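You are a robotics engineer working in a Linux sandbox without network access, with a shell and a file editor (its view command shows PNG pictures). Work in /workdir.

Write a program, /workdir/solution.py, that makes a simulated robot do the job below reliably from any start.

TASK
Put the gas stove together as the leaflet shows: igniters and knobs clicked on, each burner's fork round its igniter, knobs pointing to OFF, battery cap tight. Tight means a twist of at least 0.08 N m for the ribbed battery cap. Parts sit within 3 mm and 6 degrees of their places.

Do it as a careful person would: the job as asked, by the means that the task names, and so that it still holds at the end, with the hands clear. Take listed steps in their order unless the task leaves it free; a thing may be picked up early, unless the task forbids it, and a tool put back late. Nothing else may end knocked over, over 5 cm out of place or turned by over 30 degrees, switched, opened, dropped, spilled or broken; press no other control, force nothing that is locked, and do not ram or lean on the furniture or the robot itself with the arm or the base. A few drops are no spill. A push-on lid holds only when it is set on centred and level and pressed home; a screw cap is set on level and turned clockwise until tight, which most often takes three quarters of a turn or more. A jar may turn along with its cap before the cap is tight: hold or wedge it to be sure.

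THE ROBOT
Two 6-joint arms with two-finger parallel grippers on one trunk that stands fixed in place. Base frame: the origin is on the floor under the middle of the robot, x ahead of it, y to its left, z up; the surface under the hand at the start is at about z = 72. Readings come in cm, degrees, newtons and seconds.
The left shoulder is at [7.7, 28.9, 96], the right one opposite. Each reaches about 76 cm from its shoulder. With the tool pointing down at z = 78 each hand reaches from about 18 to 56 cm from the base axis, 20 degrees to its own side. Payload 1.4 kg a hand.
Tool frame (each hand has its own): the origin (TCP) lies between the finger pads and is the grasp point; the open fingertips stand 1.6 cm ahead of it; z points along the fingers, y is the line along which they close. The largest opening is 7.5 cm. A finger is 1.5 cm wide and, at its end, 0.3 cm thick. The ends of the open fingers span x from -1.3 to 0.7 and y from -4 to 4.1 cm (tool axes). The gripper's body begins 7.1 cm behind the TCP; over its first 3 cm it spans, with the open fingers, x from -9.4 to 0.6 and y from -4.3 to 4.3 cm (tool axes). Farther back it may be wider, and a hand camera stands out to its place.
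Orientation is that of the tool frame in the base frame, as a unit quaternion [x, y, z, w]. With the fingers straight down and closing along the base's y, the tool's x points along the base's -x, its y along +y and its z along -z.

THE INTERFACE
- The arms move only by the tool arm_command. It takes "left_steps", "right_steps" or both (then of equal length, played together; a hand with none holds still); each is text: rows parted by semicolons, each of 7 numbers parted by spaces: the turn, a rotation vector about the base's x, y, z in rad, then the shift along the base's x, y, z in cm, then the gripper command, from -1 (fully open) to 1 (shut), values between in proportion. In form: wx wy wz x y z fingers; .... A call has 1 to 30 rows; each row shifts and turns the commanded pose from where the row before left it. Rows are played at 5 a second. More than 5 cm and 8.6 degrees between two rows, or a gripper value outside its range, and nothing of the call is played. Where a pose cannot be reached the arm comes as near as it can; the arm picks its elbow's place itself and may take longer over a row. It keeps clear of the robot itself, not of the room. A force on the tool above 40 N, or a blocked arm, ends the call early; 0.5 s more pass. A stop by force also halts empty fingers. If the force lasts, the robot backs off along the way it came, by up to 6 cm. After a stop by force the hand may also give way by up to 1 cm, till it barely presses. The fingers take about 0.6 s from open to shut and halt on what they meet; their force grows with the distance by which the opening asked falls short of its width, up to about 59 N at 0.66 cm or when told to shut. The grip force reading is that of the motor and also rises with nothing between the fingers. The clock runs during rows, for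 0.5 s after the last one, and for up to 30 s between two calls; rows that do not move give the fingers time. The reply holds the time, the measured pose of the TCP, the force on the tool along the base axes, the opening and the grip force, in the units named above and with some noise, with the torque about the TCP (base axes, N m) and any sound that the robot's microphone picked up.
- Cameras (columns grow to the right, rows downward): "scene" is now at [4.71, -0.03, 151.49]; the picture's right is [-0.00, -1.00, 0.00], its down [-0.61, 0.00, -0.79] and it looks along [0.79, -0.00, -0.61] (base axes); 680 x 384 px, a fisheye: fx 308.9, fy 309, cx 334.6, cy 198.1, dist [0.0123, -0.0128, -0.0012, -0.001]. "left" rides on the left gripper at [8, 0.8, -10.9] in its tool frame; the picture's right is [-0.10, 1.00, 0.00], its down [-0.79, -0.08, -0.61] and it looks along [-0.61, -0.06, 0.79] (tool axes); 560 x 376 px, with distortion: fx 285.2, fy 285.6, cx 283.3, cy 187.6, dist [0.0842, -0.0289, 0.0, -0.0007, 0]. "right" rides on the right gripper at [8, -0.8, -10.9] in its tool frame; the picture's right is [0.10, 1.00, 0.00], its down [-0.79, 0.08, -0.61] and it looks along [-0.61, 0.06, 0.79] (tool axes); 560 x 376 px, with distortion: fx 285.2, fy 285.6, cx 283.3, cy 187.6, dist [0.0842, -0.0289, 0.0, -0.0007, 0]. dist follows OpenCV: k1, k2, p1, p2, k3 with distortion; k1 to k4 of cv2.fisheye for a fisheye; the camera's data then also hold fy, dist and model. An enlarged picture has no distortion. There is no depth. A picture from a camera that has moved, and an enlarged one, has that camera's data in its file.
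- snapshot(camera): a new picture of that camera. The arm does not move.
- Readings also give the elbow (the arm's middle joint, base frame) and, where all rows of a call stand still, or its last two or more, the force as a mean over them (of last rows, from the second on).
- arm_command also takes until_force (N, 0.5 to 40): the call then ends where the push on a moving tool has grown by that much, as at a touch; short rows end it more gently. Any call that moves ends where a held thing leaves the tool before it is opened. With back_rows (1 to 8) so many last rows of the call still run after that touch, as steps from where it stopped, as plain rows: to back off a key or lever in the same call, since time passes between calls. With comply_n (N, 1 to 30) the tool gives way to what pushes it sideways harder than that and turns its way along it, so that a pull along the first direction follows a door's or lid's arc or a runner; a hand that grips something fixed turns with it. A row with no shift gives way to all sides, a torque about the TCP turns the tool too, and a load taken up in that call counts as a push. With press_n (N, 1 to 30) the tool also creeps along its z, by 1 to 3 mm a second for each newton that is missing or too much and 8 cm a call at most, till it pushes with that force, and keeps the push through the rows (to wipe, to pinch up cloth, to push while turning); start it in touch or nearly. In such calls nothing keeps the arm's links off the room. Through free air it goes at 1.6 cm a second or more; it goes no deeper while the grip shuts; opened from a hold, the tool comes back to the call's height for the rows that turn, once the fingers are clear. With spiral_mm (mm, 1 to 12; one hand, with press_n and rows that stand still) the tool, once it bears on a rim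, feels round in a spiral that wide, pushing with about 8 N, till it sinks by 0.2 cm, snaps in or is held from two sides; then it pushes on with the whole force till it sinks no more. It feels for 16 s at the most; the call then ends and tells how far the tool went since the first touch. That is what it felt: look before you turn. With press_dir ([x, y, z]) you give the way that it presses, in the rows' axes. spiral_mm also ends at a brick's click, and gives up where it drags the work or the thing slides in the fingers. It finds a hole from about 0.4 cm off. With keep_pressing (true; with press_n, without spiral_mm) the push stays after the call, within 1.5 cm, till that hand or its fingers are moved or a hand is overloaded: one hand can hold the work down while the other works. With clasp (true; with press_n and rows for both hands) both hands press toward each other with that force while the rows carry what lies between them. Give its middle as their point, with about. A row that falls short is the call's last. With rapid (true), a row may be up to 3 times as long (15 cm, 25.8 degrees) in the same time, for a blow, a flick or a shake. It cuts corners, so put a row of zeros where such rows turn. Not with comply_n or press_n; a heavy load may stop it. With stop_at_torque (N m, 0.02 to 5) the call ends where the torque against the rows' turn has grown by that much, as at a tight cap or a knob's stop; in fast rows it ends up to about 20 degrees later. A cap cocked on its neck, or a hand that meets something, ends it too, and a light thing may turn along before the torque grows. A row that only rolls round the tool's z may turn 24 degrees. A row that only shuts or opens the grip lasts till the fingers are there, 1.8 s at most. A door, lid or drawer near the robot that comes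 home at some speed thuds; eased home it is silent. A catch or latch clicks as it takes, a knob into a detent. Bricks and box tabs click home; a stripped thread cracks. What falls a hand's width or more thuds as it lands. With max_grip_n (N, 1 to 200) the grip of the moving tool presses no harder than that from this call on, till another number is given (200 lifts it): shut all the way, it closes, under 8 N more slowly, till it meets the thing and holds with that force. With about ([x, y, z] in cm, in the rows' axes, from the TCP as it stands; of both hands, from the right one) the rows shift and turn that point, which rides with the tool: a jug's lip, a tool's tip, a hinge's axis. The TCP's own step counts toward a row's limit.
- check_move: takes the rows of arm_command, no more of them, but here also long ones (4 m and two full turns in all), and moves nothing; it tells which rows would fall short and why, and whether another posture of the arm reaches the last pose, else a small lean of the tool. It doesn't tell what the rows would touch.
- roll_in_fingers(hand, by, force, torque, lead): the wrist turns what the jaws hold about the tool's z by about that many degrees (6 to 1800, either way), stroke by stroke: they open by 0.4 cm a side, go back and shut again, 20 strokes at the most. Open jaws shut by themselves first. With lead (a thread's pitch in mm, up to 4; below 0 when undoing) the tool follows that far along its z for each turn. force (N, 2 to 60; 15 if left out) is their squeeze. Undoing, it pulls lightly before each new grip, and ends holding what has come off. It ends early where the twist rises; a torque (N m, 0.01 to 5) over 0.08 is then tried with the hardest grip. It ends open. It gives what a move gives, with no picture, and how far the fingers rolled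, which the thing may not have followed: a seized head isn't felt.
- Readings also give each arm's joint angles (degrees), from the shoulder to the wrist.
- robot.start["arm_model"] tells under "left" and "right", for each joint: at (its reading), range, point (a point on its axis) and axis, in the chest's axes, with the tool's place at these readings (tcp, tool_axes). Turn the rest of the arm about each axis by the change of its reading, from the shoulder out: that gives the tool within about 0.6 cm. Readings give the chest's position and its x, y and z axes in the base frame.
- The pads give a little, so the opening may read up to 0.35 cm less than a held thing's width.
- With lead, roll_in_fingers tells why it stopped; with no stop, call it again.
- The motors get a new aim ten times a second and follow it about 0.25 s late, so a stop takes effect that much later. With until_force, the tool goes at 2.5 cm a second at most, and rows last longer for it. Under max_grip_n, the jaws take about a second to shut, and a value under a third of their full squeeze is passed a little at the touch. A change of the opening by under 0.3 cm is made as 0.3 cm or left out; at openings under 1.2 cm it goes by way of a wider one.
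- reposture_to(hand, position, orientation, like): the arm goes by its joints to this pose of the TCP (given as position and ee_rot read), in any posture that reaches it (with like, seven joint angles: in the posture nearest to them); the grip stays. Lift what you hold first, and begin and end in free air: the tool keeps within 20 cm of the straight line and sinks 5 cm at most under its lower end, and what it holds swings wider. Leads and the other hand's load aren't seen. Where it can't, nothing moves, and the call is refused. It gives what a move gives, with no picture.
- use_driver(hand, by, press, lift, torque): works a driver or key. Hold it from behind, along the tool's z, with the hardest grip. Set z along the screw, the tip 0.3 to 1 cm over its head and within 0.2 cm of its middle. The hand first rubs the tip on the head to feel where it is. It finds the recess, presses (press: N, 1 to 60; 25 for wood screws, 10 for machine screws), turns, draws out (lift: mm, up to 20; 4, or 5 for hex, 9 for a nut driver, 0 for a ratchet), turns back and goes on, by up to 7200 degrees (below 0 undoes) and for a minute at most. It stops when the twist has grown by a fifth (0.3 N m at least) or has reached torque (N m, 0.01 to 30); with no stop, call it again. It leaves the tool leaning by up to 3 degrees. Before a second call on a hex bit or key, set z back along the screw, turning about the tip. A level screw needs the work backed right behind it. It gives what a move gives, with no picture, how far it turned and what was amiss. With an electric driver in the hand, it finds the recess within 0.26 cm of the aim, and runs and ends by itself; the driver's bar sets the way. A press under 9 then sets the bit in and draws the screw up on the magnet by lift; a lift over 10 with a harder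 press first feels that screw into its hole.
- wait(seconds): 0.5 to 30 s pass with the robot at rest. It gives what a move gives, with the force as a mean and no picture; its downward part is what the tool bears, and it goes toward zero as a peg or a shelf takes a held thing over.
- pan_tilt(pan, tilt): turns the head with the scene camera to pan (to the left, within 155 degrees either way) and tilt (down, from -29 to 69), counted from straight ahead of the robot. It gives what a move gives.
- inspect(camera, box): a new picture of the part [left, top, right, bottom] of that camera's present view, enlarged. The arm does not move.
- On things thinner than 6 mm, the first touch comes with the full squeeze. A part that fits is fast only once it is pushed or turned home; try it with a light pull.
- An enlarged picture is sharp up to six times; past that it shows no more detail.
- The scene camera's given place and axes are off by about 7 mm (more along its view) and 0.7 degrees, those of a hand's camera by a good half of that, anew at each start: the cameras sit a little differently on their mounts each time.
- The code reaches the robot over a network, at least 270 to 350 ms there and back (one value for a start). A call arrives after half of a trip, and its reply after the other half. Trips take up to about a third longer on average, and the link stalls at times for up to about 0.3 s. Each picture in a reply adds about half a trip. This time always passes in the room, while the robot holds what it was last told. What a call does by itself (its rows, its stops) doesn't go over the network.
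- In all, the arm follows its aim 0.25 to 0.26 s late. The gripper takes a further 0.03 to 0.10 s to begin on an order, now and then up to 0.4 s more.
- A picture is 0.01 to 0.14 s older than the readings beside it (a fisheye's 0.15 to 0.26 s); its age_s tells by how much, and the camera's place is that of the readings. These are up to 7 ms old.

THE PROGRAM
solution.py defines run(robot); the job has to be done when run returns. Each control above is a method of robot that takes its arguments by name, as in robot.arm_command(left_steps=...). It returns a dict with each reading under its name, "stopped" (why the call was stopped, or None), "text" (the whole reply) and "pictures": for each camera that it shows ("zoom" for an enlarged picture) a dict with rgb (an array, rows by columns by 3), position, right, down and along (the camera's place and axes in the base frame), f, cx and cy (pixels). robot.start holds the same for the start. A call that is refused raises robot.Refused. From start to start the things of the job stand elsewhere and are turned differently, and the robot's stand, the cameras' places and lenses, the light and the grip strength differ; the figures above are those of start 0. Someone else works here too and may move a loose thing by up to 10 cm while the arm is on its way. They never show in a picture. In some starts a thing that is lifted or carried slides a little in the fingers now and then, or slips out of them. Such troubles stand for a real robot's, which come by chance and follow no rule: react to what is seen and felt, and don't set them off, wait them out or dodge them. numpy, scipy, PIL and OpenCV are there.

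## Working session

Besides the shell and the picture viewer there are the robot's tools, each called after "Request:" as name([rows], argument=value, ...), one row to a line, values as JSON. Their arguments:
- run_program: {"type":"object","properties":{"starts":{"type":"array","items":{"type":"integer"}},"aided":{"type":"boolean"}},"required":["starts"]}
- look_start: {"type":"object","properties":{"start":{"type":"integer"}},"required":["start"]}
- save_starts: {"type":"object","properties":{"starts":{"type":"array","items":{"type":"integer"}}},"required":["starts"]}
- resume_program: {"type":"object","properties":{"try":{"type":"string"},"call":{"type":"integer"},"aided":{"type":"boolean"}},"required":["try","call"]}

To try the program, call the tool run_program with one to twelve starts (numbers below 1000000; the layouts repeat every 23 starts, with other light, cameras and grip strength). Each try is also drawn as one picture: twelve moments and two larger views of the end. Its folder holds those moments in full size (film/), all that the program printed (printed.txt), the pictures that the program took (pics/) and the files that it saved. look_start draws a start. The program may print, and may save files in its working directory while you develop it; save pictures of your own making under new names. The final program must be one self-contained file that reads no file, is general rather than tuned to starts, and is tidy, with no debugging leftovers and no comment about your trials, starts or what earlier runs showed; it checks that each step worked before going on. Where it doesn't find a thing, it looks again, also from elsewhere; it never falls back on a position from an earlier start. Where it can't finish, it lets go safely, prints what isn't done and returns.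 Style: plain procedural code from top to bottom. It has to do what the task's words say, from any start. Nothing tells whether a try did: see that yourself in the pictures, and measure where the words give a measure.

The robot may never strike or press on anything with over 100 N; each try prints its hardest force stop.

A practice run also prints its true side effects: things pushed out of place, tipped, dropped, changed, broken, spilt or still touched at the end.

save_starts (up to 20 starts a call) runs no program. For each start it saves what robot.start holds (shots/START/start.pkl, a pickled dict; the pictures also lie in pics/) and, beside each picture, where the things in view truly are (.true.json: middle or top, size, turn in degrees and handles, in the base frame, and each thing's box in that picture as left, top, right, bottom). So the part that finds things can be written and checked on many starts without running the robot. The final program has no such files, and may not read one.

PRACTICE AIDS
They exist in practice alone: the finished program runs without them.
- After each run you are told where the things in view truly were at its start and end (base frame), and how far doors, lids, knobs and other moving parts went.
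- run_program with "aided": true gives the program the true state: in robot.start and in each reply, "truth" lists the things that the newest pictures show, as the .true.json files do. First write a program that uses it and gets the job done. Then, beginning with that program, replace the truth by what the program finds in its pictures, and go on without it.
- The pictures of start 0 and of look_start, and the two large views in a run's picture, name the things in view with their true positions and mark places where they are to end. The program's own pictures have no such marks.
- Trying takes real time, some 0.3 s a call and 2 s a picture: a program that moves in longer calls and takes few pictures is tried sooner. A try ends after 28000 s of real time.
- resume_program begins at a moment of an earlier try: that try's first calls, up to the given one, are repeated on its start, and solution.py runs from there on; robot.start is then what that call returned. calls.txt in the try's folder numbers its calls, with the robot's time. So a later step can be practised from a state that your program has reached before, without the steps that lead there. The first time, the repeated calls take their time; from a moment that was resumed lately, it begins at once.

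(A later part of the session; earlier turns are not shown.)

```bash
cd /workdir; cat src/f_arm.py src/g_see.py
```

```text
# ---------------------------------------------------------------- arms

UPPER_ARM, FOREARM, WRIST_LINK, ELBOW_BEND = 26.4, 25.225, 7.4, 13.77
WRIST = np.array([-4.4, 0, -16.63])
LOWEST, HIGHEST = np.array([-148, -88, 16, -84, 2, -118]), np.array([173, 118, 175, 84, 178, 118])
PARKED = np.array([-85., 0, 97, 82, 90, 0])
PLATFORM = np.array([16.3, 41.5, 83.5])
# Per joint: stiffness in N cm a radian, how far it trails a moving command, and how far it sags.
STIFFNESS = 100 * np.array([80, 80, 80, 13, 13, 13])
LAG, SAG = np.array([.4, 1.45, .8, 1., .8, .78]), np.array([0, .33, .15, 0, 0, 0])
SHOULDER = np.eye(6)[1]
# How a wrist joint answers a short pulse: the size at which it starts to move, and its share of the rest.
PULSE_START, PULSE_GAIN = np.array([1.35, 1.35, 1.1]), .4


def forward(side, q):
    """The tool's pose at these joint angles."""
    heading = turn(UP * -side * q[0])
    pitches = np.radians([q[1], q[1] + q[2] - ELBOW_BEND, q[1] + q[2] + q[3]])
    links = np.array([UPPER_ARM, FOREARM, WRIST_LINK])
    wrist = (6, 30 * side, 96) + heading @ (2 + links @ np.sin(pitches), 0, links @ np.cos(pitches))
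    R = heading @ Rotation.from_euler('YXZ', [q[1] + q[2] + q[3], side * (90 - q[4]), -side * q[5]], True).as_matrix()
    return frame(wrist - R @ WRIST, R)


def backward(side, T):
    """The joint angles for a pose of the tool, and the length of arm left to spare."""
    wrist = apply(T, WRIST) - (6, 30 * side, 96)
    heading = np.degrees(np.arctan2(wrist[1], wrist[0]))
    pitch, swing, roll = Rotation.from_matrix(turn(UP * -heading) @ T[:3, :3]).as_euler('YXZ', True)
    out = length(wrist[:2]) - 2 - WRIST_LINK * np.sin(np.radians(pitch))
    up = wrist[2] - WRIST_LINK * np.cos(np.radians(pitch))
    bend = np.arccos(np.clip((out ** 2 + up ** 2 - UPPER_ARM ** 2 - FOREARM ** 2) / (2 * UPPER_ARM * FOREARM), -1, 1))
    shoulder = np.degrees(np.arctan2(out, up) - np.arctan2(FOREARM * np.sin(bend), UPPER_ARM + FOREARM * np.cos(bend)))
    elbow = np.degrees(bend) + ELBOW_BEND
    q = np.array([-side * heading, shoulder, elbow, pitch % 360 - shoulder - elbow, 90 - side * swing, -side * roll])
    return q, UPPER_ARM + FOREARM - np.hypot(out, up)


def tool_pose(arm, q=None, errors=None):
    """Where the tool truly is at these readings, by the arm's calibrated errors."""
    q, errors = arm['q'] if q is None else q, arm['errors'] if errors is None else errors
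    sag = errors[18:] * (np.sin(np.radians([q[1], q[1] + q[2], q[1] + q[2] + q[3]])) - (.8, .8, .4))
    T = forward(arm['side'], q + errors[6:12] + np.r_[0, sag, 0, 0])
    return twist(errors[:6], np.array([55., 0, TABLE])) @ T @ twist(errors[12:18])


def angles_for(arm, T):
    """The readings at which the tool truly has this pose, and the length of arm left to spare."""
    read = T
    for _ in range(3):
        q, spare = backward(arm['side'], read)
        read = forward(arm['side'], q) @ inverse(tool_pose(arm, q)) @ T
    return backward(arm['side'], read)


def clear_of_body(T):
    """Whether the gripper and its camera keep the distance that the robot wants from its own platform and shoulders."""
    corners = [(x, y, z) for x in (-9.4, -4.4, .6) for y in (-6.5, 6.5) for z in (-4.6, -7.3, -10)]
    points = np.abs(apply(T, [(8, 0, -10.9), *corners]))
    gaps = length(np.maximum(points - PLATFORM, 0))
    return gaps[0] > 3.2 and gaps.min() > .7 and length(points[:, :2] - (6, 30)).min() > 9.6


def feasible(arm, q):
    """An arm that is folded tightly follows its commands badly, so that counts as a limit too."""
    return (q > LOWEST + 4).all() and (q < HIGHEST - 4).all() and q[2] < 154 and clear_of_body(forward(arm['side'], q))


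def can_reach(arm, T, margin):
    q, spare = angles_for(arm, T)
    return spare > margin and feasible(arm, q)


def heading(arm, point):
    return np.degrees(np.arctan2(point[1] - 30 * arm['side'], point[0] - 6))


def jacobian(arm, q, point):
    """Turn and shift of a point of the tool for a degree of each joint."""
    T = forward(arm['side'], q)
    return np.array([twist_of(forward(arm['side'], q + dq) @ inverse(T), apply(T, point)) for dq in .01 * np.eye(6)]).T * 100


def yielding(arm, q, force, point):
    """How far the commands must lie beyond the joints for this point of the tool to exert a force."""
    return np.degrees(np.degrees(jacobian(arm, q, point)[3:].T @ force) / STIFFNESS)


def take_readings(arm, reply):
    name = arm['name']
    T = frame(reply[name + '_position'], Rotation.from_quat(reply[name + '_ee_rot']).as_matrix())
    arm.update(read=T, q=backward(arm['side'], T)[0], width=reply[name + '_width'], stopped=reply.get('stopped'))
    if arm['held'] and 'snap' in str(reply.get('heard')):
        arm['held']['clicked'] = True
    arm.update(force=np.array(reply[name + '_wrist_force']), torque=np.array(reply[name + '_wrist_torque']))  # dev


def load_offset(arm, q):
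    held = arm['held']
    return yielding(arm, q, UP * held['weight'], held['in_hand'][:3, 3]) - SAG if held else -SAG


def bearing(arm):
    """The command that keeps the arm and its load where they are."""
    return forward(arm['side'], arm['q'] + load_offset(arm, arm['q']))


def renew_aim(arm, shift=np.zeros(3)):
    """Shift clear and give the arm a command that is known exactly, as it is not for either arm after a stop."""
    robot, name, shift = arm['robot'], arm['name'], shift + (bearing(arm) - arm['read'])[:3, 3]
    shift -= turn(UP * heading(arm, arm['read'][:3, 3]))[:, 0] * np.clip(1 - backward(arm['side'], frame(shift) @ arm['read'])[1], 0, 2)
    rows = [' '.join(f'{value:.4f}' for value in (0, 0, 0, *shift * share, arm['grip'])) for share in (0, 0, .25, .25, .25, .25)]
    take_readings(arm, robot.arm_command(**{name + '_steps': ';'.join(rows)}))
    T = bearing(arm)
    try:
        take_readings(arm, robot.reposture_to(hand=name, position=list(T[:3, 3]),
                                              orientation=list(Rotation.from_matrix(T[:3, :3]).as_quat())))
        arm['unsure'].discard(name)
    except robot.Refused as refusal:
        print(f'The {name} arm keeps its old command: {refusal}')
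    arm.update(aim=T, aim_q=backward(arm['side'], T)[0])


def play(arm, commands, **options):
    """Command these joint angles, a row each, with rows in between where a step is too long."""
    rows = []
    for goal in commands:
        start, goal = arm['aim_q'], np.clip(goal, LOWEST, HIGHEST)
        for count in range(1, 99):
            poses = [arm['aim']] + [forward(arm['side'], q) for q in np.linspace(start, goal, count + 1)[1:]]
            steps = np.array([twist_of(b @ inverse(a), a[:3, 3]) for a, b in zip(poses, poses[1:])])
            if length(steps[:, :3]).max() < 8.4 and length(steps[:, 3:]).max() < 4.8:
                break
        rows += [' '.join(f'{value:.6f}' for value in (*np.radians(step[:3]), *step[3:], arm['grip'])) for step in steps]
        arm.update(aim=poses[-1], aim_q=goal)
    for first in range(0, len(rows), 30):
        reply = arm['robot'].arm_command(**{arm['name'] + '_steps': ';'.join(rows[first:first + 30])}, **options)
        take_readings(arm, reply)
        if reply['stopped']:
            note('STOP', reply['stopped'])  # dev
            arm.update(aim=arm['read'], aim_q=arm['q'])
            arm['unsure'].update(SIDE)
            raise Setback(reply['stopped'])


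def lead(change):
    """What a command must add to a change of the joints to make up for their friction."""
    return LAG * np.clip(change / .3, -1, 1)


def glide(arm, waypoints, speed=4., force=np.zeros(3), point=np.zeros(3), **options):
    """Move through these joint angles at about `speed` cm a row, against a force that grows on the way."""
    path = [arm['q']]
    for goal in waypoints:
        a, b = forward(arm['side'], path[-1]), forward(arm['side'], goal)
        way = max(length(b[:3, 3] - a[:3, 3]), np.abs(goal - path[-1]).max() * .6)
        path += list(np.linspace(path[-1], goal, int(way / speed) + 2)[1:])
    leads = [lead(path[min(k + 3, len(path) - 1)] - path[max(k - 3, 0)]) for k in range(1, len(path))]
    push = yielding(arm, path[-1], force, point)
    commands = [q + leads[k] + load_offset(arm, q) + push * (k + 1) / len(leads) for k, q in enumerate(path[1:])]
    # An arm that rests far from its command counts as blocked, so under a heavy load the lead is taken off in time.
    far = length((forward(arm['side'], commands[-1]) - forward(arm['side'], path[-1]))[:3, 3]) > 6
    play(arm, commands + [commands[-1], commands[-1] - far * leads[-1]], **options)
    note('glide', arm['name'], reach_of(arm), leads[-1], arm['q'] - path[-1], level=4)  # dev


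def straight(arm, T):
    """Joint angles along the straight line from where the tool is to a pose."""
    here = tool_pose(arm)
    change = twist_of(T @ inverse(here), here[:3, 3])
    count = int(max(length(change[3:]) / 3, length(change[:3]) / 8)) + 1
    return [angles_for(arm, twist(change * (k + 1) / count, here[:3, 3]) @ here)[0] for k in range(count)]


def raised(T, rise):
    return frame(UP * rise) @ T


def drawn_in(arm, T):
    """Joint angles for a pose, brought nearer if the arm would be almost straight, where it moves unsurely."""
    outward = turn(UP * heading(arm, T[:3, 3]))[:, 0]
    return angles_for(arm, frame(-outward * max(1.5 - angles_for(arm, T)[1], 0)) @ T)[0]


def level_way(arm, start, end):
    """Joint angles that swing the tool round the shoulder from one pose to another and keep its load level."""
    swing = lambda angle: twist(np.r_[0, 0, angle, 0, 0, 0], np.array([6., 30 * arm['side'], 0]))
    a, b = heading(arm, start[:3, 3]), heading(arm, end[:3, 3])
    first = swing(-a) @ start
    short = twist_of(swing(-b) @ end @ inverse(first), first[:3, 3])
    long = np.r_[short[:3] * (1 - 360 / (length(short[:3]) + 1e-6)), short[3:]]
    shares = np.linspace(0, 1, int(max(abs(b - a), length(short[:3]), 2 * length(short[3:])) / 12) + 2)
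    ways = [[drawn_in(arm, swing(a + (b - a) * t) @ twist(change * t, first[:3, 3]) @ first) for t in shares]
            for change in ([short, long] if length(short[:3]) > 120 else [short])]
    return min(ways, key=lambda way: np.abs(np.diff(way, axis=0)).sum())[1:-1]


def follow(arm, way):
    """Glide along a way and see that the arm arrives. Where it had to give way, its command is no longer known."""
    glide(arm, way)
    if np.abs(arm['q'] - way[-1]).max() > 4.5:
        note('ASTRAY', arm['q'] - way[-1], level=0)  # dev
        renew_aim(arm)
        glide(arm, way[-1:])
    if length((arm['read'] - forward(arm['side'], way[-1]))[:3, 3]) > 3:
        raise Setback(f"the {arm['name']} arm does not get where it is sent")


def travel(arm, T):
    """Go to a pose: straight up, across at a height that clears everything, and straight down."""
    if arm['name'] in arm['unsure']:
        renew_aim(arm)
    here = tool_pose(arm)
    level = TABLE + TOP + 8.5 + (max(arm['held']['depth'], 1.6) if arm['held'] else 1.6)
    if length(T[:2, 3] - here[:2, 3]) < 2.5 and length(turn_of(T[:3, :3] @ here[:3, :3].T)) < 12:
        return follow(arm, straight(arm, T))
    up, down = ([raised(pose, rise) for rise in np.arange(0, max(level - pose[2, 3], 0) + 2.5, 3)] for pose in (here, T))
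    across = level_way(arm, up[-1], down[-1]) if arm['held'] else []
    follow(arm, [drawn_in(arm, pose) for pose in up[1:]] + across + [drawn_in(arm, pose) for pose in down[::-1]])


def park(arm):
    if np.abs(arm['q'] - PARKED).max() > 10:
        if arm['name'] in arm['unsure']:
            renew_aim(arm)
        here = tool_pose(arm)
        way = [drawn_in(arm, raised(here, rise)) for rise in np.arange(3, TABLE + 20 - here[2, 3], 3)]
        follow(arm, way + [np.r_[(2 * arm['q'][0] + PARKED[0]) / 3, PARKED[1:]], PARKED])


def make_room(job, arm=None):
    """Park every arm but this one."""
    for other in job['arms'].values():
        if other is not arm:
            park(other)


def pulse(arm, change):
    """Shift the wrist's joints by less than their friction allows a steady command to: by one short push each."""
    q, sense = arm['q'], ((change < 0).astype(int), np.arange(3))
    rest = q + load_offset(arm, q)
    push = np.sign(change) * (arm['pulse'][sense] + np.abs(change) / PULSE_GAIN)
    play(arm, [rest, rest + np.r_[0, 0, 0, push * min(1, 8 / length(push))], rest])
    moved = (arm['q'] - q)[3:] + (np.sum((arm['q'] - q)[1:3]), 0, 0)
    short = (change - moved) * np.sign(change) / PULSE_GAIN
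    arm['pulse'][sense] += np.clip(.6 * short + .15 * (np.abs(moved) < .06), -.6, .6) * (change != 0)
    arm['pulse'] = np.clip(arm['pulse'], PULSE_START - 1, PULSE_START + 1.2)
    note('pulse', change, moved, level=3)  # dev
    return moved


def poise(arm, T, point):
    """Go to where the shoulder alone can lower a point of the tool to where the pose T has it."""
    q = angles_for(arm, T)[0]
    glide(arm, straight(arm, tool_pose(arm, q + SHOULDER * .9 / jacobian(arm, q, point)[5, 1])), 2)
    height = apply(tool_pose(arm), point)[2] - apply(T, point)[2]
    if height < .4:
        lower_by_shoulder(arm, height - .9, point, 0.)


def settle(arm, T, point, sideways, turning=99., along=None, pulses=9):
    """Aim a point of the tool, by pulses of the wrist, so that lowering the shoulder (or else a move along
    the given direction) brings it to where the pose T has it. Gives the miss that is left."""
    stuck = 0
    for _ in range(pulses):
        here, J = tool_pose(arm), jacobian(arm, arm['q'], point)
        miss = twist_of(T @ inverse(here), apply(here, point))
        way = J[:, 1] if along is None else np.r_[0, 0, 0, along]
        off = length(np.cross(miss[3:], way[3:])) / length(way[3:])
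        first = 2 if abs(miss[2]) > turning else 3
        if off < sideways and first == 3 or stuck > 2:
            break
        change = np.zeros(3)
        change[:5 - first] = np.linalg.solve(np.c_[way, J[:, 3:8 - first]][first:], miss[first:])[1:]
        change *= (np.abs(change) * length(J[3:, 3:].T) > .5 * sideways) | (first == 2)
        if not 0 < np.abs(change).max() < 12:
            break
        stuck = stuck + 1 if length(pulse(arm, change * min(1, 1.6 / np.abs(change).max()))) < .08 else 0
    note('settled', _, 'off', off, 'dz', miss[5], 'turn', miss[:3], level=2)  # dev
    return off


def lower_by_shoulder(arm, drop, point, force=1.5):
    """Lower a point of the tool while friction holds all other joints still. Gives how far it sank."""
    q, height = arm['q'], apply(tool_pose(arm), point)[2]
    change = SHOULDER * (np.sign(drop) * LAG[1] - drop / jacobian(arm, q, point)[5, 1]) + yielding(arm, q, -UP * force, point)
    play(arm, [q + load_offset(arm, q) + change * share for share in (.6, .85, 1, 1)])
    note('lower', drop, height - apply(tool_pose(arm), point)[2], force, reach_of(arm), level=3)  # dev
    return height - apply(tool_pose(arm), point)[2]


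def touch_down(arm, drop, point):
    """Lower a point of the tool until it rests on what is expected about that far below."""
    for expected in (max(drop, 0), 0):
        if lower_by_shoulder(arm, expected + .55, point) < expected + .3:
            return


def set_opening(arm, opening):
    arm['grip'] = round(float(np.clip(1 - opening / 3.75, -1, 1)), 4)


def open_to(arm, opening):
    """Open the fingers, with the arm left at rest where it is."""
    arm['held'] = None
    play(arm, [arm['q']])
    set_opening(arm, opening)
    play(arm, [arm['aim_q']] * 2)


def rise_clear(arm):
    """After a setback, take the hand up from where it is. Empty fingers open a little and draw back first."""
    if not arm['held']:
        set_opening(arm, max(arm['width'] + 1.2, 3.75 * (1 - arm['grip'])))
        renew_aim(arm, -2.5 * arm['read'][:3, 2])
    renew_aim(arm, UP * 4)


def squeeze(arm, force):
    arm['grip'] = 1
    play(arm, [arm['aim_q']], max_grip_n=force)
    play(arm, [arm['aim_q']] * 2)


# ---------------------------------------------------------------- looking

def new_arm(robot, name, unsure):
    """An arm's state. Its camera's true place on the gripper is found from the fingers in the first picture."""
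    doubt = spread(.8, .8, 1, 1.2, 1.2, 1.2, .5, .6, .6, 2, 1, 2, .3, .3, .3, .05, .05, .05, .7, .7, .7)
    arm = dict(name=name, side=SIDE[name], robot=robot, grip=-1, held=None, errors=np.zeros(len(doubt)), doubt=doubt,
               pulse=np.tile(PULSE_START, (2, 1)), unsure=unsure, views=0, raked=False)
    take_readings(arm, robot.start)
    picture = read_picture(robot.start['pictures'][name])
    picture['pose'] = arm['given_mount'] = inverse(arm['read']) @ picture['pose']
    T, share, _ = fit_pose(picture, fingers_shape(arm['width']), np.eye(4), spread(.4, .4, .4, .3, .3, .3))
    note('fingers', name, share, twist_of(T))  # dev
    arm['mount'] = inverse(T) @ picture['pose']
    arm['lens'] = {key: picture[key] for key in ('focus', 'middle', 'dist', 'model', 'size')}
    return arm


def box_around(view, points, margin):
    """The box of a camera's view that holds these points."""
    pixels = project(view, points)
    size = min((pixels.max(0) - pixels.min(0)).max() + 2 * margin, view['size'].min())
    corner = np.clip((pixels.max(0) + pixels.min(0) - size) / 2, 0, view['size'] - size)
    return [int(value) for value in (*corner, *(corner + size))]


def hand_picture(arm, points=None, margin=25):
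    """A picture from the hand, enlarged round the points if there are any, with the fingers left out."""
    if points is None:
        data = arm['robot'].snapshot(camera=arm['name'])['pictures'][arm['name']]
    else:
        box = box_around(dict(arm['lens'], pose=tool_pose(arm) @ arm['mount']), points, margin)
        data = arm['robot'].inspect(camera=arm['name'], box=box)['pictures']['zoom']
    picture = read_picture(data)
    arm['q'] = backward(arm['side'], picture['pose'] @ inverse(arm['given_mount']))[0]
    picture['pose'] = tool_pose(arm) @ arm['mount']
    for piece in FINGER_PIECES:
        for side in (1, -1):
            corners = np.array([(x, side * (arm['width'] / 2 + y), z) for x, z, *span in piece for y in span])
            hide(picture, apply(tool_pose(arm), corners), int(1 + picture['focus'][0] / 190))
    return picture


def tool_rotation(yaw, tilt):
    """The tool pointing down and, by the tilt, forward along the yaw, with the fingers side by side."""
    return turn(UP * yaw) @ turn((0, 180 - tilt, 0))


def view_from(job, arm, T):
    """A picture from the hand at this pose, or None if it does not get there."""
    try:
        make_room(job, arm)
        travel(arm, T)
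        return hand_picture(arm)
    except Setback as trouble:
        print(f'Setback: {trouble}')
        note('SETBACK', trouble, level=0)  # dev
        rise_clear(arm)


def standing(job):
    """The shapes and poses of the parts that are already on the stove."""
    return [(SHAPES[kind], job['stove'] @ seat) for kind, seat in job['seated']]


def calibrate(job, arm):
    """Find the arm's errors from how the stove looks to its camera from several poses."""
    side = arm['side']
    for x, y, z, tilt, swing in ((14, -16, 19, 15, 0), (12, -6, 16, 35, 0), (3, -12, 15, 25, -15), (18, -13, 14, 5, -25),
                                 (8, -18, 13, 40, 20), (12, -2, 13, 35, 0)):
        point = apply(job['stove'], (-side * x, y, z))
        poses = [frame(point, tool_rotation(heading(arm, point) + side * swing, tilt + more))
                 for more in (*range(0, 56 - tilt, 5), -10, -20, -30)]
        poses = [T for T in poses if can_reach(arm, T, 2)]
        picture = poses and view_from(job, arm, poses[0])
        if not picture:
            continue
        pivot = tool_pose(arm)[:3, 3]
        H = np.array([twist_of(tool_pose(arm, errors=arm['errors'] + change) @ inverse(tool_pose(arm)), pivot)
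                      for change in -.01 * np.eye(len(arm['errors']))]).T * 100
        doubt = H @ arm['doubt'] @ H.T + spread(.12, .12, .15, .08, .08, .05)
        T, share, left = fit_pose(picture, SHAPES['stove'], job['stove'], doubt, standing(job), pivot)
        note('calibrate', share, twist_of(T @ inverse(job['stove']), pivot))  # dev
        keep('calibrate', picture, [('stove', T)])  # dev
        if share > .6:
            gain = arm['doubt'] @ H.T @ np.linalg.inv(doubt)
            arm['errors'] = arm['errors'] + gain @ twist_of(T @ inverse(job['stove']), pivot)
            arm['doubt'] = arm['doubt'] - gain @ (doubt - left) @ gain.T
            arm['views'] += 1
    note('errors', arm['errors'])  # dev


def ready_arms(job):
    return [arm for arm in job['arms'].values() if arm['views'] > 1]


def scene_pictures(job, stove):
    """Enlarged pictures from the head of a stove that stands about there, and of the table on both its sides."""
    job['robot'].pan_tilt(pan=float(np.degrees(np.arctan2(stove[1, 3], stove[0, 3]))), tilt=52)
    wide = read_picture(job['robot'].snapshot(camera='scene')['pictures']['scene'])
    boxes = [box_around(wide, apply(stove, [(x, -5, 1)]), 95) for x in (0, -38, 38)]
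    return [read_picture(job['robot'].inspect(camera='scene', box=box)['pictures']['zoom']) for box in boxes]


def survey(job):
    """Find the stove with the head's camera, and then the things whose places are not known."""
    for pan in (None, 0, 45, -45):
        guess = job['stove']
        if pan is not None:
            job['robot'].pan_tilt(pan=pan, tilt=52)
            guess = find_stove(read_picture(job['robot'].snapshot(camera='scene')['pictures']['scene']))
        if guess is None:
            continue
        pictures = scene_pictures(job, guess)
        T, share, _ = fit_pose(pictures[0], SHAPES['stove'], guess, spread(.8, .8, 3, 1.5, 1.5, 1), standing(job))
        note('scene', share, twist_of(T @ inverse(guess), guess[:3, 3]))  # dev
        if share > .5:
            break
    else:
        raise Setback('the stove is not to be seen')
    if job['stove'] is None or length(T[:2, 3] - job['stove'][:2, 3]) + abs(yaw_of(T) - yaw_of(job['stove'])) / 3 > .6:
        job['stove'] = upright((*T[:2, 3], TABLE), yaw_of(T))
    for picture in pictures:
        picture['pose'] = job['stove'] @ inverse(T) @ picture['pose']
    spot_lost(job, pictures, table_grid(job['stove'][:3, 3], 70, .45))


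def spot_lost(job, pictures, grid):
    for picture in pictures:
        hide(picture, apply(job['stove'], [(x, y, z) for x in (-20.3, 20.3) for y in (-13, 13) for z in (1, TOP)]), 1)
        hide(picture, [PLATFORM * (x, y, z) for x in (0, .5, 1) for y in np.linspace(-1, 1, 21) for z in (1, 1.07)], 1)
        for thing in job['things']:
            hide(picture, apply(thing['pose'], SHAPES[thing['kind']]['points']), 1)
    for thing in find_things(pictures, job['lost'], grid):
        job['lost'].remove(thing['kind'])
        job['things'].append(thing)
        if thing['kind'] == 'rack':
            job['things'] += [dict(kind=slot[0], pose=thing['pose'] @ frame(slot[1]), slot=slot) for slot in job['slots']]
    for picture in pictures: keep('survey', picture, [(t['kind'], t['pose']) for t in job['things']])  # dev
    note('lost', job['lost'])  # dev


def search_by_hand(job):
    """Look over the table, place by place, with the hands' cameras for things that the head does not see."""
    for x, y in ((30, 6), (-30, 6), (-30, -20), (-6, -22), (20, -22), (45, -15), (-48, -10)):
        spot = apply(job['stove'], (x, y, 0))
        views = [(abs(tilt - 10) + abs(swing) + length(spot[:2] - (6, 30 * arm['side'])) / 2, arm,
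                  frame(spot, tool_rotation(heading(arm, spot) + swing, tilt)) @ frame((4, 0, -22)))
                 for tilt in range(-30, 41, 10) for swing in (0, -40, 40) for arm in ready_arms(job) if job['lost']]
        views = [(cost, arm, T) for cost, arm, T in views if (T @ arm['mount'])[0, 3] > PLATFORM[0] and can_reach(arm, T, 2)]
        picture = views and view_from(job, *min(views, key=lambda view: view[0])[1:])
        if picture:
            spot_lost(job, [picture], table_grid(spot, 28, .4))


def lose(job, thing):
    """Forget where a thing was. What stands in the rack is found again with the rack."""
    racked = 'slot' in thing
    job['things'] = [other for other in job['things']
                     if other is not thing and not (racked and ('slot' in other or other['kind'] == 'rack'))]
    job['lost'].append('rack' if racked else thing['kind'])
    job['stale'] = True


def outline_of(job):
    """The hull of everything that stands on the table, within which there surely is table."""
    things = [dict(kind='stove', pose=job['stove'])] + job['things']
    points = np.vstack([apply(thing['pose'], SHAPES[thing['kind']]['points']) for thing in things])
    return cv2.convexHull(points[:, :2].astype(np.float32))
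```

```bash
cd /workdir; cat src/h_plan.py
```

```text
# ---------------------------------------------------------------- choosing grasps

PAD, NIBS = np.array([-.1, 0, 1.05]), np.array([(.6, 0, 1.6), (-.86, 0, 1.5)])
TILTS = [*range(0, 46, 5), 48, 51, 54, 56, 58, 60, -6, -12, -17, -23, -30]
EASY, BLOCKED, STROKE = 80, 200, 6.
GRIPPER = np.array([*product((-9.4, -6, -2.7, .6), (-4.3, 0, 4.3), (-7.1, -10)), *product((-7.4, -1.4), (-3, 3), (-13, -16, -19))])


def grasp(kind, part, yaw, tilt, side=1):
    """The tool's pose in a part's frame. A drip ring is pinched across its sloping flange, from one side."""
    R = tool_rotation(yaw, tilt)
    if kind == 'drip ring':
        R = turn(UP * yaw) @ turn((-52 * side, 0, 0)) @ tool_rotation(0, 0)
        return frame(turn(UP * yaw) @ (0, 6.5 * side, 1.34) - R @ PAD, R)
    back = 3.4 if kind == 'pan support' else .09 * max(tilt - 50, 0)
    return frame((*(turn(UP * yaw) @ (-back, 0, 0) - R @ PAD)[:2], part['tip'] - (NIBS @ R[2]).min()), R)


def backed(kind, T, distance):
    """A pose of the tool, drawn back the way it comes to a part of this kind."""
    return T @ frame(-UP * distance) if kind == 'drip ring' else raised(T, distance)


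def hovering(kind, part, T):
    return backed(kind, T, SHAPES[kind]['height'] - part['tip'] + 2.2)


def grasp_yaws(kind, part, radial):
    """The directions, in a part's frame, from which it can be taken by an arm that comes from the radial one."""
    if kind == 'drip ring':
        return np.arange(0, 360, 10)
    fixed = {'knob': (90, 270), 'pan support': (45, 135, 225, 315)} if part['tip'] else {}
    return [yaw for yaw in fixed.get(kind, radial + np.arange(-60, 61, 10))
            if abs(wrap(yaw - radial)) < 110 and not (kind.endswith('head') and abs(wrap(yaw, 180)) < 40)]


def obstacles(job, skip=None):
    """What the gripper must keep clear of, as boxes with round corners: pose, half sizes, radius, height."""
    stove = job['stove']
    found = [(stove, (20, 12.6), .4, TOP), (stove @ frame((22, 6.5, 0)), (1.2, 0), .5, 3.5)]
    found += [(stove @ frame((x, PANEL_Y, 0)), (0, 0), 1., TOP + 1.9) for x in (-BURNER_X, 0, BURNER_X)]
    placed = [(kind, stove @ seat) for kind, seat in job['seated']]
    for kind, T in placed + [(thing['kind'], thing['pose']) for thing in job['things'] if thing is not skip]:
        size = ((12.5, 2), 0) if kind == 'rack' else ((0, 0), SHAPES[kind]['radius'])
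        found.append((T, *size, SHAPES[kind]['height']))
    return found


def clearance(boxes, points):
    """For each point, its distance from the nearest box."""
    gaps = [np.full(len(points), 99.)]
    for T, half, radius, height in boxes:
        local = apply(inverse(T), points)
        beside = length(np.maximum(np.abs(local[:, :2]) - half, 0)) - radius
        gaps.append(np.hypot(np.maximum(beside, 0), np.maximum(local[:, 2] - height, 0)))
    return np.min(gaps, 0)


def finger_points(opening, tips):
    """Points all over the outer faces of the fingers."""
    corners = np.array([(-.86, .32, 1.5), (.48, .32, 1.58), (.48, .8, -1.1), (-4.4, 1.9, -2.5), (.48, 1.65, -3),
                        (-9.4, 2.5, -6.8), (.6, 2.5, -8)])[0 if tips else 2:] + (0, opening / 2, 0)
    points = np.vstack([np.linspace(a, b, 6) for k, a in enumerate(corners) for b in corners[k + 1:k + 5]])
    return np.vstack([points, points * (1, -1, 1)])


def posture_cost(arm, T, fingers, ground, boxes, margin):
    """How awkward a pose of the tool is: the wrist's swing, an arm with less than the margin to spare,
    and nearness to things other than the ground."""
    q, spare = angles_for(arm, T)
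    if spare < margin - 1.2 or not feasible(arm, q):
        return np.inf
    camera = apply(T, [arm['mount'][:3, 3], arm['mount'][:3, 3] + (-1, 0, -2.5)])
    higher = [box for box in boxes if box[0][2, 3] + box[3] > ground + .1]
    gap = min(clearance(boxes, camera).min() - 1.9, camera[:, 2].min() - TABLE - 1.3, clearance(higher, apply(T, fingers)).min(),
              apply(T, fingers[fingers[:, 2] < -4])[:, 2].min() - ground)
    strain = abs(q[4] - 90) / 2 + abs(q[5]) / 12 + 30 * max(margin - spare, 0) + max(q[2] - 140, 0) + max(abs(q[3]) - 62, 0)
    return strain + 25 * max(1 - gap, 0) ** 2 + BLOCKED * (gap < .15)


def end_yaws(kind, free, yaw, radial):
    """The turns about its axis that a part may have at its goal. The fingers must miss the sockets round a well."""
    if kind == 'drip ring':
        return [quarter + aside - yaw for quarter in range(0, 360, 90) for aside in (-20, -10, 0, 10, 20)]
    return radial - yaw + np.arange(-60, 61, 10) if free else np.arange(0, 360, SHAPES[kind]['period'])


def picks(arm, thing, part, boxes, tilt, side=1):
    """The grips on a thing at this tilt, cheapest first: the cost, the yaw and the tool's pose in the thing's frame."""
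    kind, pose = thing['kind'], thing['pose']
    fingers, found = finger_points(min(part['width'] + part['play'], 7.5), True), []
    for yaw in grasp_yaws(kind, part, heading(arm, pose[:3, 3]) - yaw_of(pose)):
        G = grasp(kind, part, yaw, tilt, side)
        cramped = not feasible(arm, backward(arm['side'], hovering(kind, part, pose @ G))[0])
        found.append((abs(tilt) + posture_cost(arm, pose @ G, fingers, pose[2, 3], boxes, 2) + 40 * cramped, yaw, G))
    return sorted(found, key=lambda pick: pick[0])


def plan_move(job, thing, part, goals, wish=None):
    """The cheapest way to take a thing to one of the goals, with its last pose in the stove's frame.
    With a wish, the goals are only places on the way, where the thing is to come as near to that pose as it can."""
    kind, period = thing['kind'], SHAPES[thing['kind']]['period']
    best, boxes, fetch = dict(cost=np.inf), obstacles(job, thing), wish is not None
    shut = finger_points(part['width'] + 1, fetch)
    ways = [(0, 1), (0, -1)] if kind == 'drip ring' else [(tilt, 1) for tilt in TILTS if tilt <= part['steep']]
    for tilt, side in ways:
        for arm in ready_arms(job) if abs(tilt) < best['cost'] else ():
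            for cost, yaw, G in picks(arm, thing, part, boxes, tilt, side)[:None if period else 1]:
                ends = [goal @ upright((0, 0, 0), extra) for goal in goals if cost < best['cost']
                        for extra in end_yaws(kind, fetch or not period, yaw, heading(arm, goal[:3, 3]) - yaw_of(goal))]
                for end in ends:
                    total = cost + (shortfall(end, wish, period) if fetch else 0)
                    if total < best['cost']:
                        total += posture_cost(arm, raised(end @ G, part['stop']), shut, end[2, 3], boxes,
                                              4 if kind == 'battery cap' and not fetch else 2.2)
                    if total < best['cost']:
                        best = dict(cost=total, thing=thing, part=part, arm=arm, grasp=G, fetch=fetch,
                                    end=inverse(job['stove']) @ end)
    return best


def shortfall(T, wish, period):
    return length(T[:3, 3] - wish[:3, 3]) / 2 + (abs(wrap(yaw_of(T) - yaw_of(wish), period)) * .7 if period else 0)


def free_places(job, thing, near, shun=None):
    """Some places to stand a thing on: on the stove's panel, and on the table within the outline of the first layout."""
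    radius, boxes = SHAPES[thing['kind']]['radius'], obstacles(job, thing)
    grid = table_grid(job['stove'][:3, 3], 60, 2.)
    grid = grid[clearance(boxes, grid) > radius + (4 if radius < 4 else 1.5)]
    grid = grid[[cv2.pointPolygonTest(job['outline'], tuple(point[:2]), True) > radius for point in grid]]
    grid = grid[length(grid - shun) > radius + 18] if shun is not None else grid
    places = []
    for point in grid[np.argsort(length(grid - near))]:
        if len(places) < 4 and all(length(point - place) > 6 for place in places):
            places.append(point)
    panel = apply(job['stove'], [(x, -9.5, TOP) for x in (-16.3, -4.7, 4.7, 16.3)])
    places += list(panel[clearance(boxes[1:], panel) > radius + .8]) if radius < 3 and shun is None else []
    return [upright(place) for place in places]


def too_far(job, thing, margin):
    """Whether no grip on a small thing leaves the arm that much to spare, even with no loose thing in the way."""
    if SHAPES[thing['kind']]['radius'] > 3 or thing['kind'] not in FETCHING or remoteness(job, thing['pose'][:3, 3]) < 64:
        return False
    part, boxes = FETCHING[thing['kind']], obstacles(dict(job, things=[]))
    return not any(cost < BLOCKED and can_reach(arm, thing['pose'] @ G, margin) for tilt in TILTS if tilt >= 30
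                   for arm in ready_arms(job) for cost, _, G in picks(arm, thing, part, boxes, tilt))


def remoteness(job, point):
    """How far a place is from the nearer shoulder; one behind the stove counts as farther."""
    x, y, _ = apply(inverse(job['stove']), point)
    return length(np.abs(point[:2]) - (6, 30)) + 1.5 * max(26 - abs(x), 0) * (y > 12)


def plan_drag(job, thing, arm):
    """The easiest way to pull a thing nearer with a sloping hook laid over its top: the rod that the hand holds, or else
    a finger. The hand, laid on its side, reaches farther like that than for a grip."""
    shape, T, boxes = SHAPES[thing['kind']], thing['pose'], obstacles(job, thing)
    hook, radius, beyond, opening = frame((-.2, 0, 1.55)), .4, .6, 0
    if arm['held']:
        rod = arm['held']['in_hand']
        hook, radius, beyond, opening = frame(rod[:3, 3], turn((0, np.degrees(np.arcsin(-rod[0, 2])), 0))), .7, 1.3, 1.4
    hand, top = np.vstack([finger_points(opening, True), GRIPPER]), T[:3, 3] + UP * shape['height']
    outline, best = apply(T, shape['points']) - top, dict(cost=np.inf)
    for slope, swing, aside in product(range(50, 27, -4), range(-32, 33, 8), (0, -22, 22, -45, 45, -68, 68)):
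        ahead = heading(arm, top) + swing
        pull = turn(UP * (ahead + aside)) @ (-1, 0, 0)
        normal = pull - UP * np.cos(np.radians(aside)) / np.tan(np.radians(slope))
        normal /= length(normal)
        touch = top + pull * (outline @ normal).min() / (pull @ normal)
        room = clearance(boxes, T[:3, 3] + np.outer((.3, .65, 1), pull * STROKE)).min() - shape['radius']
        gain = remoteness(job, top) - remoteness(job, top + pull * STROKE)
        base = 90 - 1.5 * slope + abs(aside) / 3 - 5 * gain + 15 * max(2.5 - room, 0) + BLOCKED * (room < .3 or gain < 2)
        for roll in (90, -90, 75, -75, 60, -60, 108, -108) if base < best['cost'] else ():
            R = tool_rotation(ahead, 90 - slope) @ turn(UP * roll)
            tip = touch - normal * (radius + .15) - pull * abs(aside) / 160 + R[:, 2] * beyond
            start = frame(tip, R) @ inverse(hook)
            end = frame(pull * STROKE + UP * (T[2, 3] + radius + .9 - tip[2])) @ start
            spare = backward(arm['side'], start)[1]
            cost = base + abs(abs(roll) - 90) * (not arm['held']) + 12 * max(3 - spare, 0) if spare > -.5 else np.inf
            for pose in (start, end):
                cost += posture_cost(arm, pose, hand, TABLE, boxes, 1.5) if cost < best['cost'] else 0
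            if cost < best['cost']:
                best = dict(cost=cost, thing=thing, arm=arm, hook=hook, pull=pull * STROKE, grasp=inverse(T) @ start,
                            low=radius + .9, part=handling(0, shape['height'] - .8, play=0), fetch=True)
                best['dev'] = (slope, swing, aside, roll, round(room, 1), round(angles_for(arm, start)[1], 1))  # dev
    return best


def plan_fetch(job, thing, goal):
    return plan_move(job, thing, FETCHING[thing['kind']], free_places(job, thing, goal[:3, 3]), goal)


def far_things(job, arm):
    return [thing for thing in job['things'] if thing['pose'][1, 3] * arm['side'] > 0 and too_far(job, thing, 2.5)]


def plan_raking(job, battery, goal):
    """A way to take the battery, and to stand it down later, for an arm that has far things to pull nearer with it."""
    arms = {arm['name']: arm for arm in ready_arms(job) if not arm['raked'] and far_things(job, arm)}
    return plan_move(dict(job, arms=arms), battery, HANDLING['battery'], free_places(job, battery, goal[:3, 3]), goal)


def candidates(job, kind):
    return [thing for thing in job['things'] if thing['kind'] == kind]


def next_move(job, kind, goal, detours):
    """Take the nearest such part to the goal if that is easy, or if there have been enough detours;
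    else bring it nearer or turn it; else clear away what hinders both."""
    if not candidates(job, kind):
        raise Setback(f'no {kind} is to be seen')
    thing = min(candidates(job, kind), key=lambda thing: length(thing['pose'][:3, 3] - goal[:3, 3]))
    if kind == 'battery':
        plan = plan_raking(job, thing, goal)
        if plan['cost'] < BLOCKED:
            return plan
    far = too_far(job, thing, 1.7)

    def options(job):
        direct = plan_move(job, thing, HANDLING[thing['kind']], [goal])
        if direct['cost'] < (EASY if detours < 2 else BLOCKED if detours < 4 else np.inf) or thing['kind'] not in FETCHING:
            return direct
        drags = [plan_drag(job, thing, arm) for arm in ready_arms(job) if far]
        return next((plan for plan in drags + [plan_fetch(job, thing, goal)] if plan['cost'] < BLOCKED), direct)

    plan = options(job)
    for other in sorted(job['things'], key=lambda other: length(other['pose'][:3, 3] - thing['pose'][:3, 3]))[1:5]:
        if plan['cost'] >= BLOCKED and other['kind'] in FETCHING and detours < 4:
            if options(dict(job, things=[kept for kept in job['things'] if kept is not other]))['cost'] < BLOCKED:
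                wish = upright(other['pose'][:3, 3], yaw_of(job['stove']))
                places = free_places(job, other, wish[:3, 3], thing['pose'][:3, 3])
                plan = min(plan, plan_move(job, other, FETCHING[other['kind']], places, wish), key=lambda plan: plan['cost'])
    if plan['cost'] == np.inf:
        lose(job, thing)
        raise Setback(f"the {thing['kind']} is out of reach")
    note('plan', plan['thing']['kind'], plan['fetch'], plan['cost'], plan['arm']['name'], 180 - lean_of(plan['grasp']))  # dev
    return plan
```

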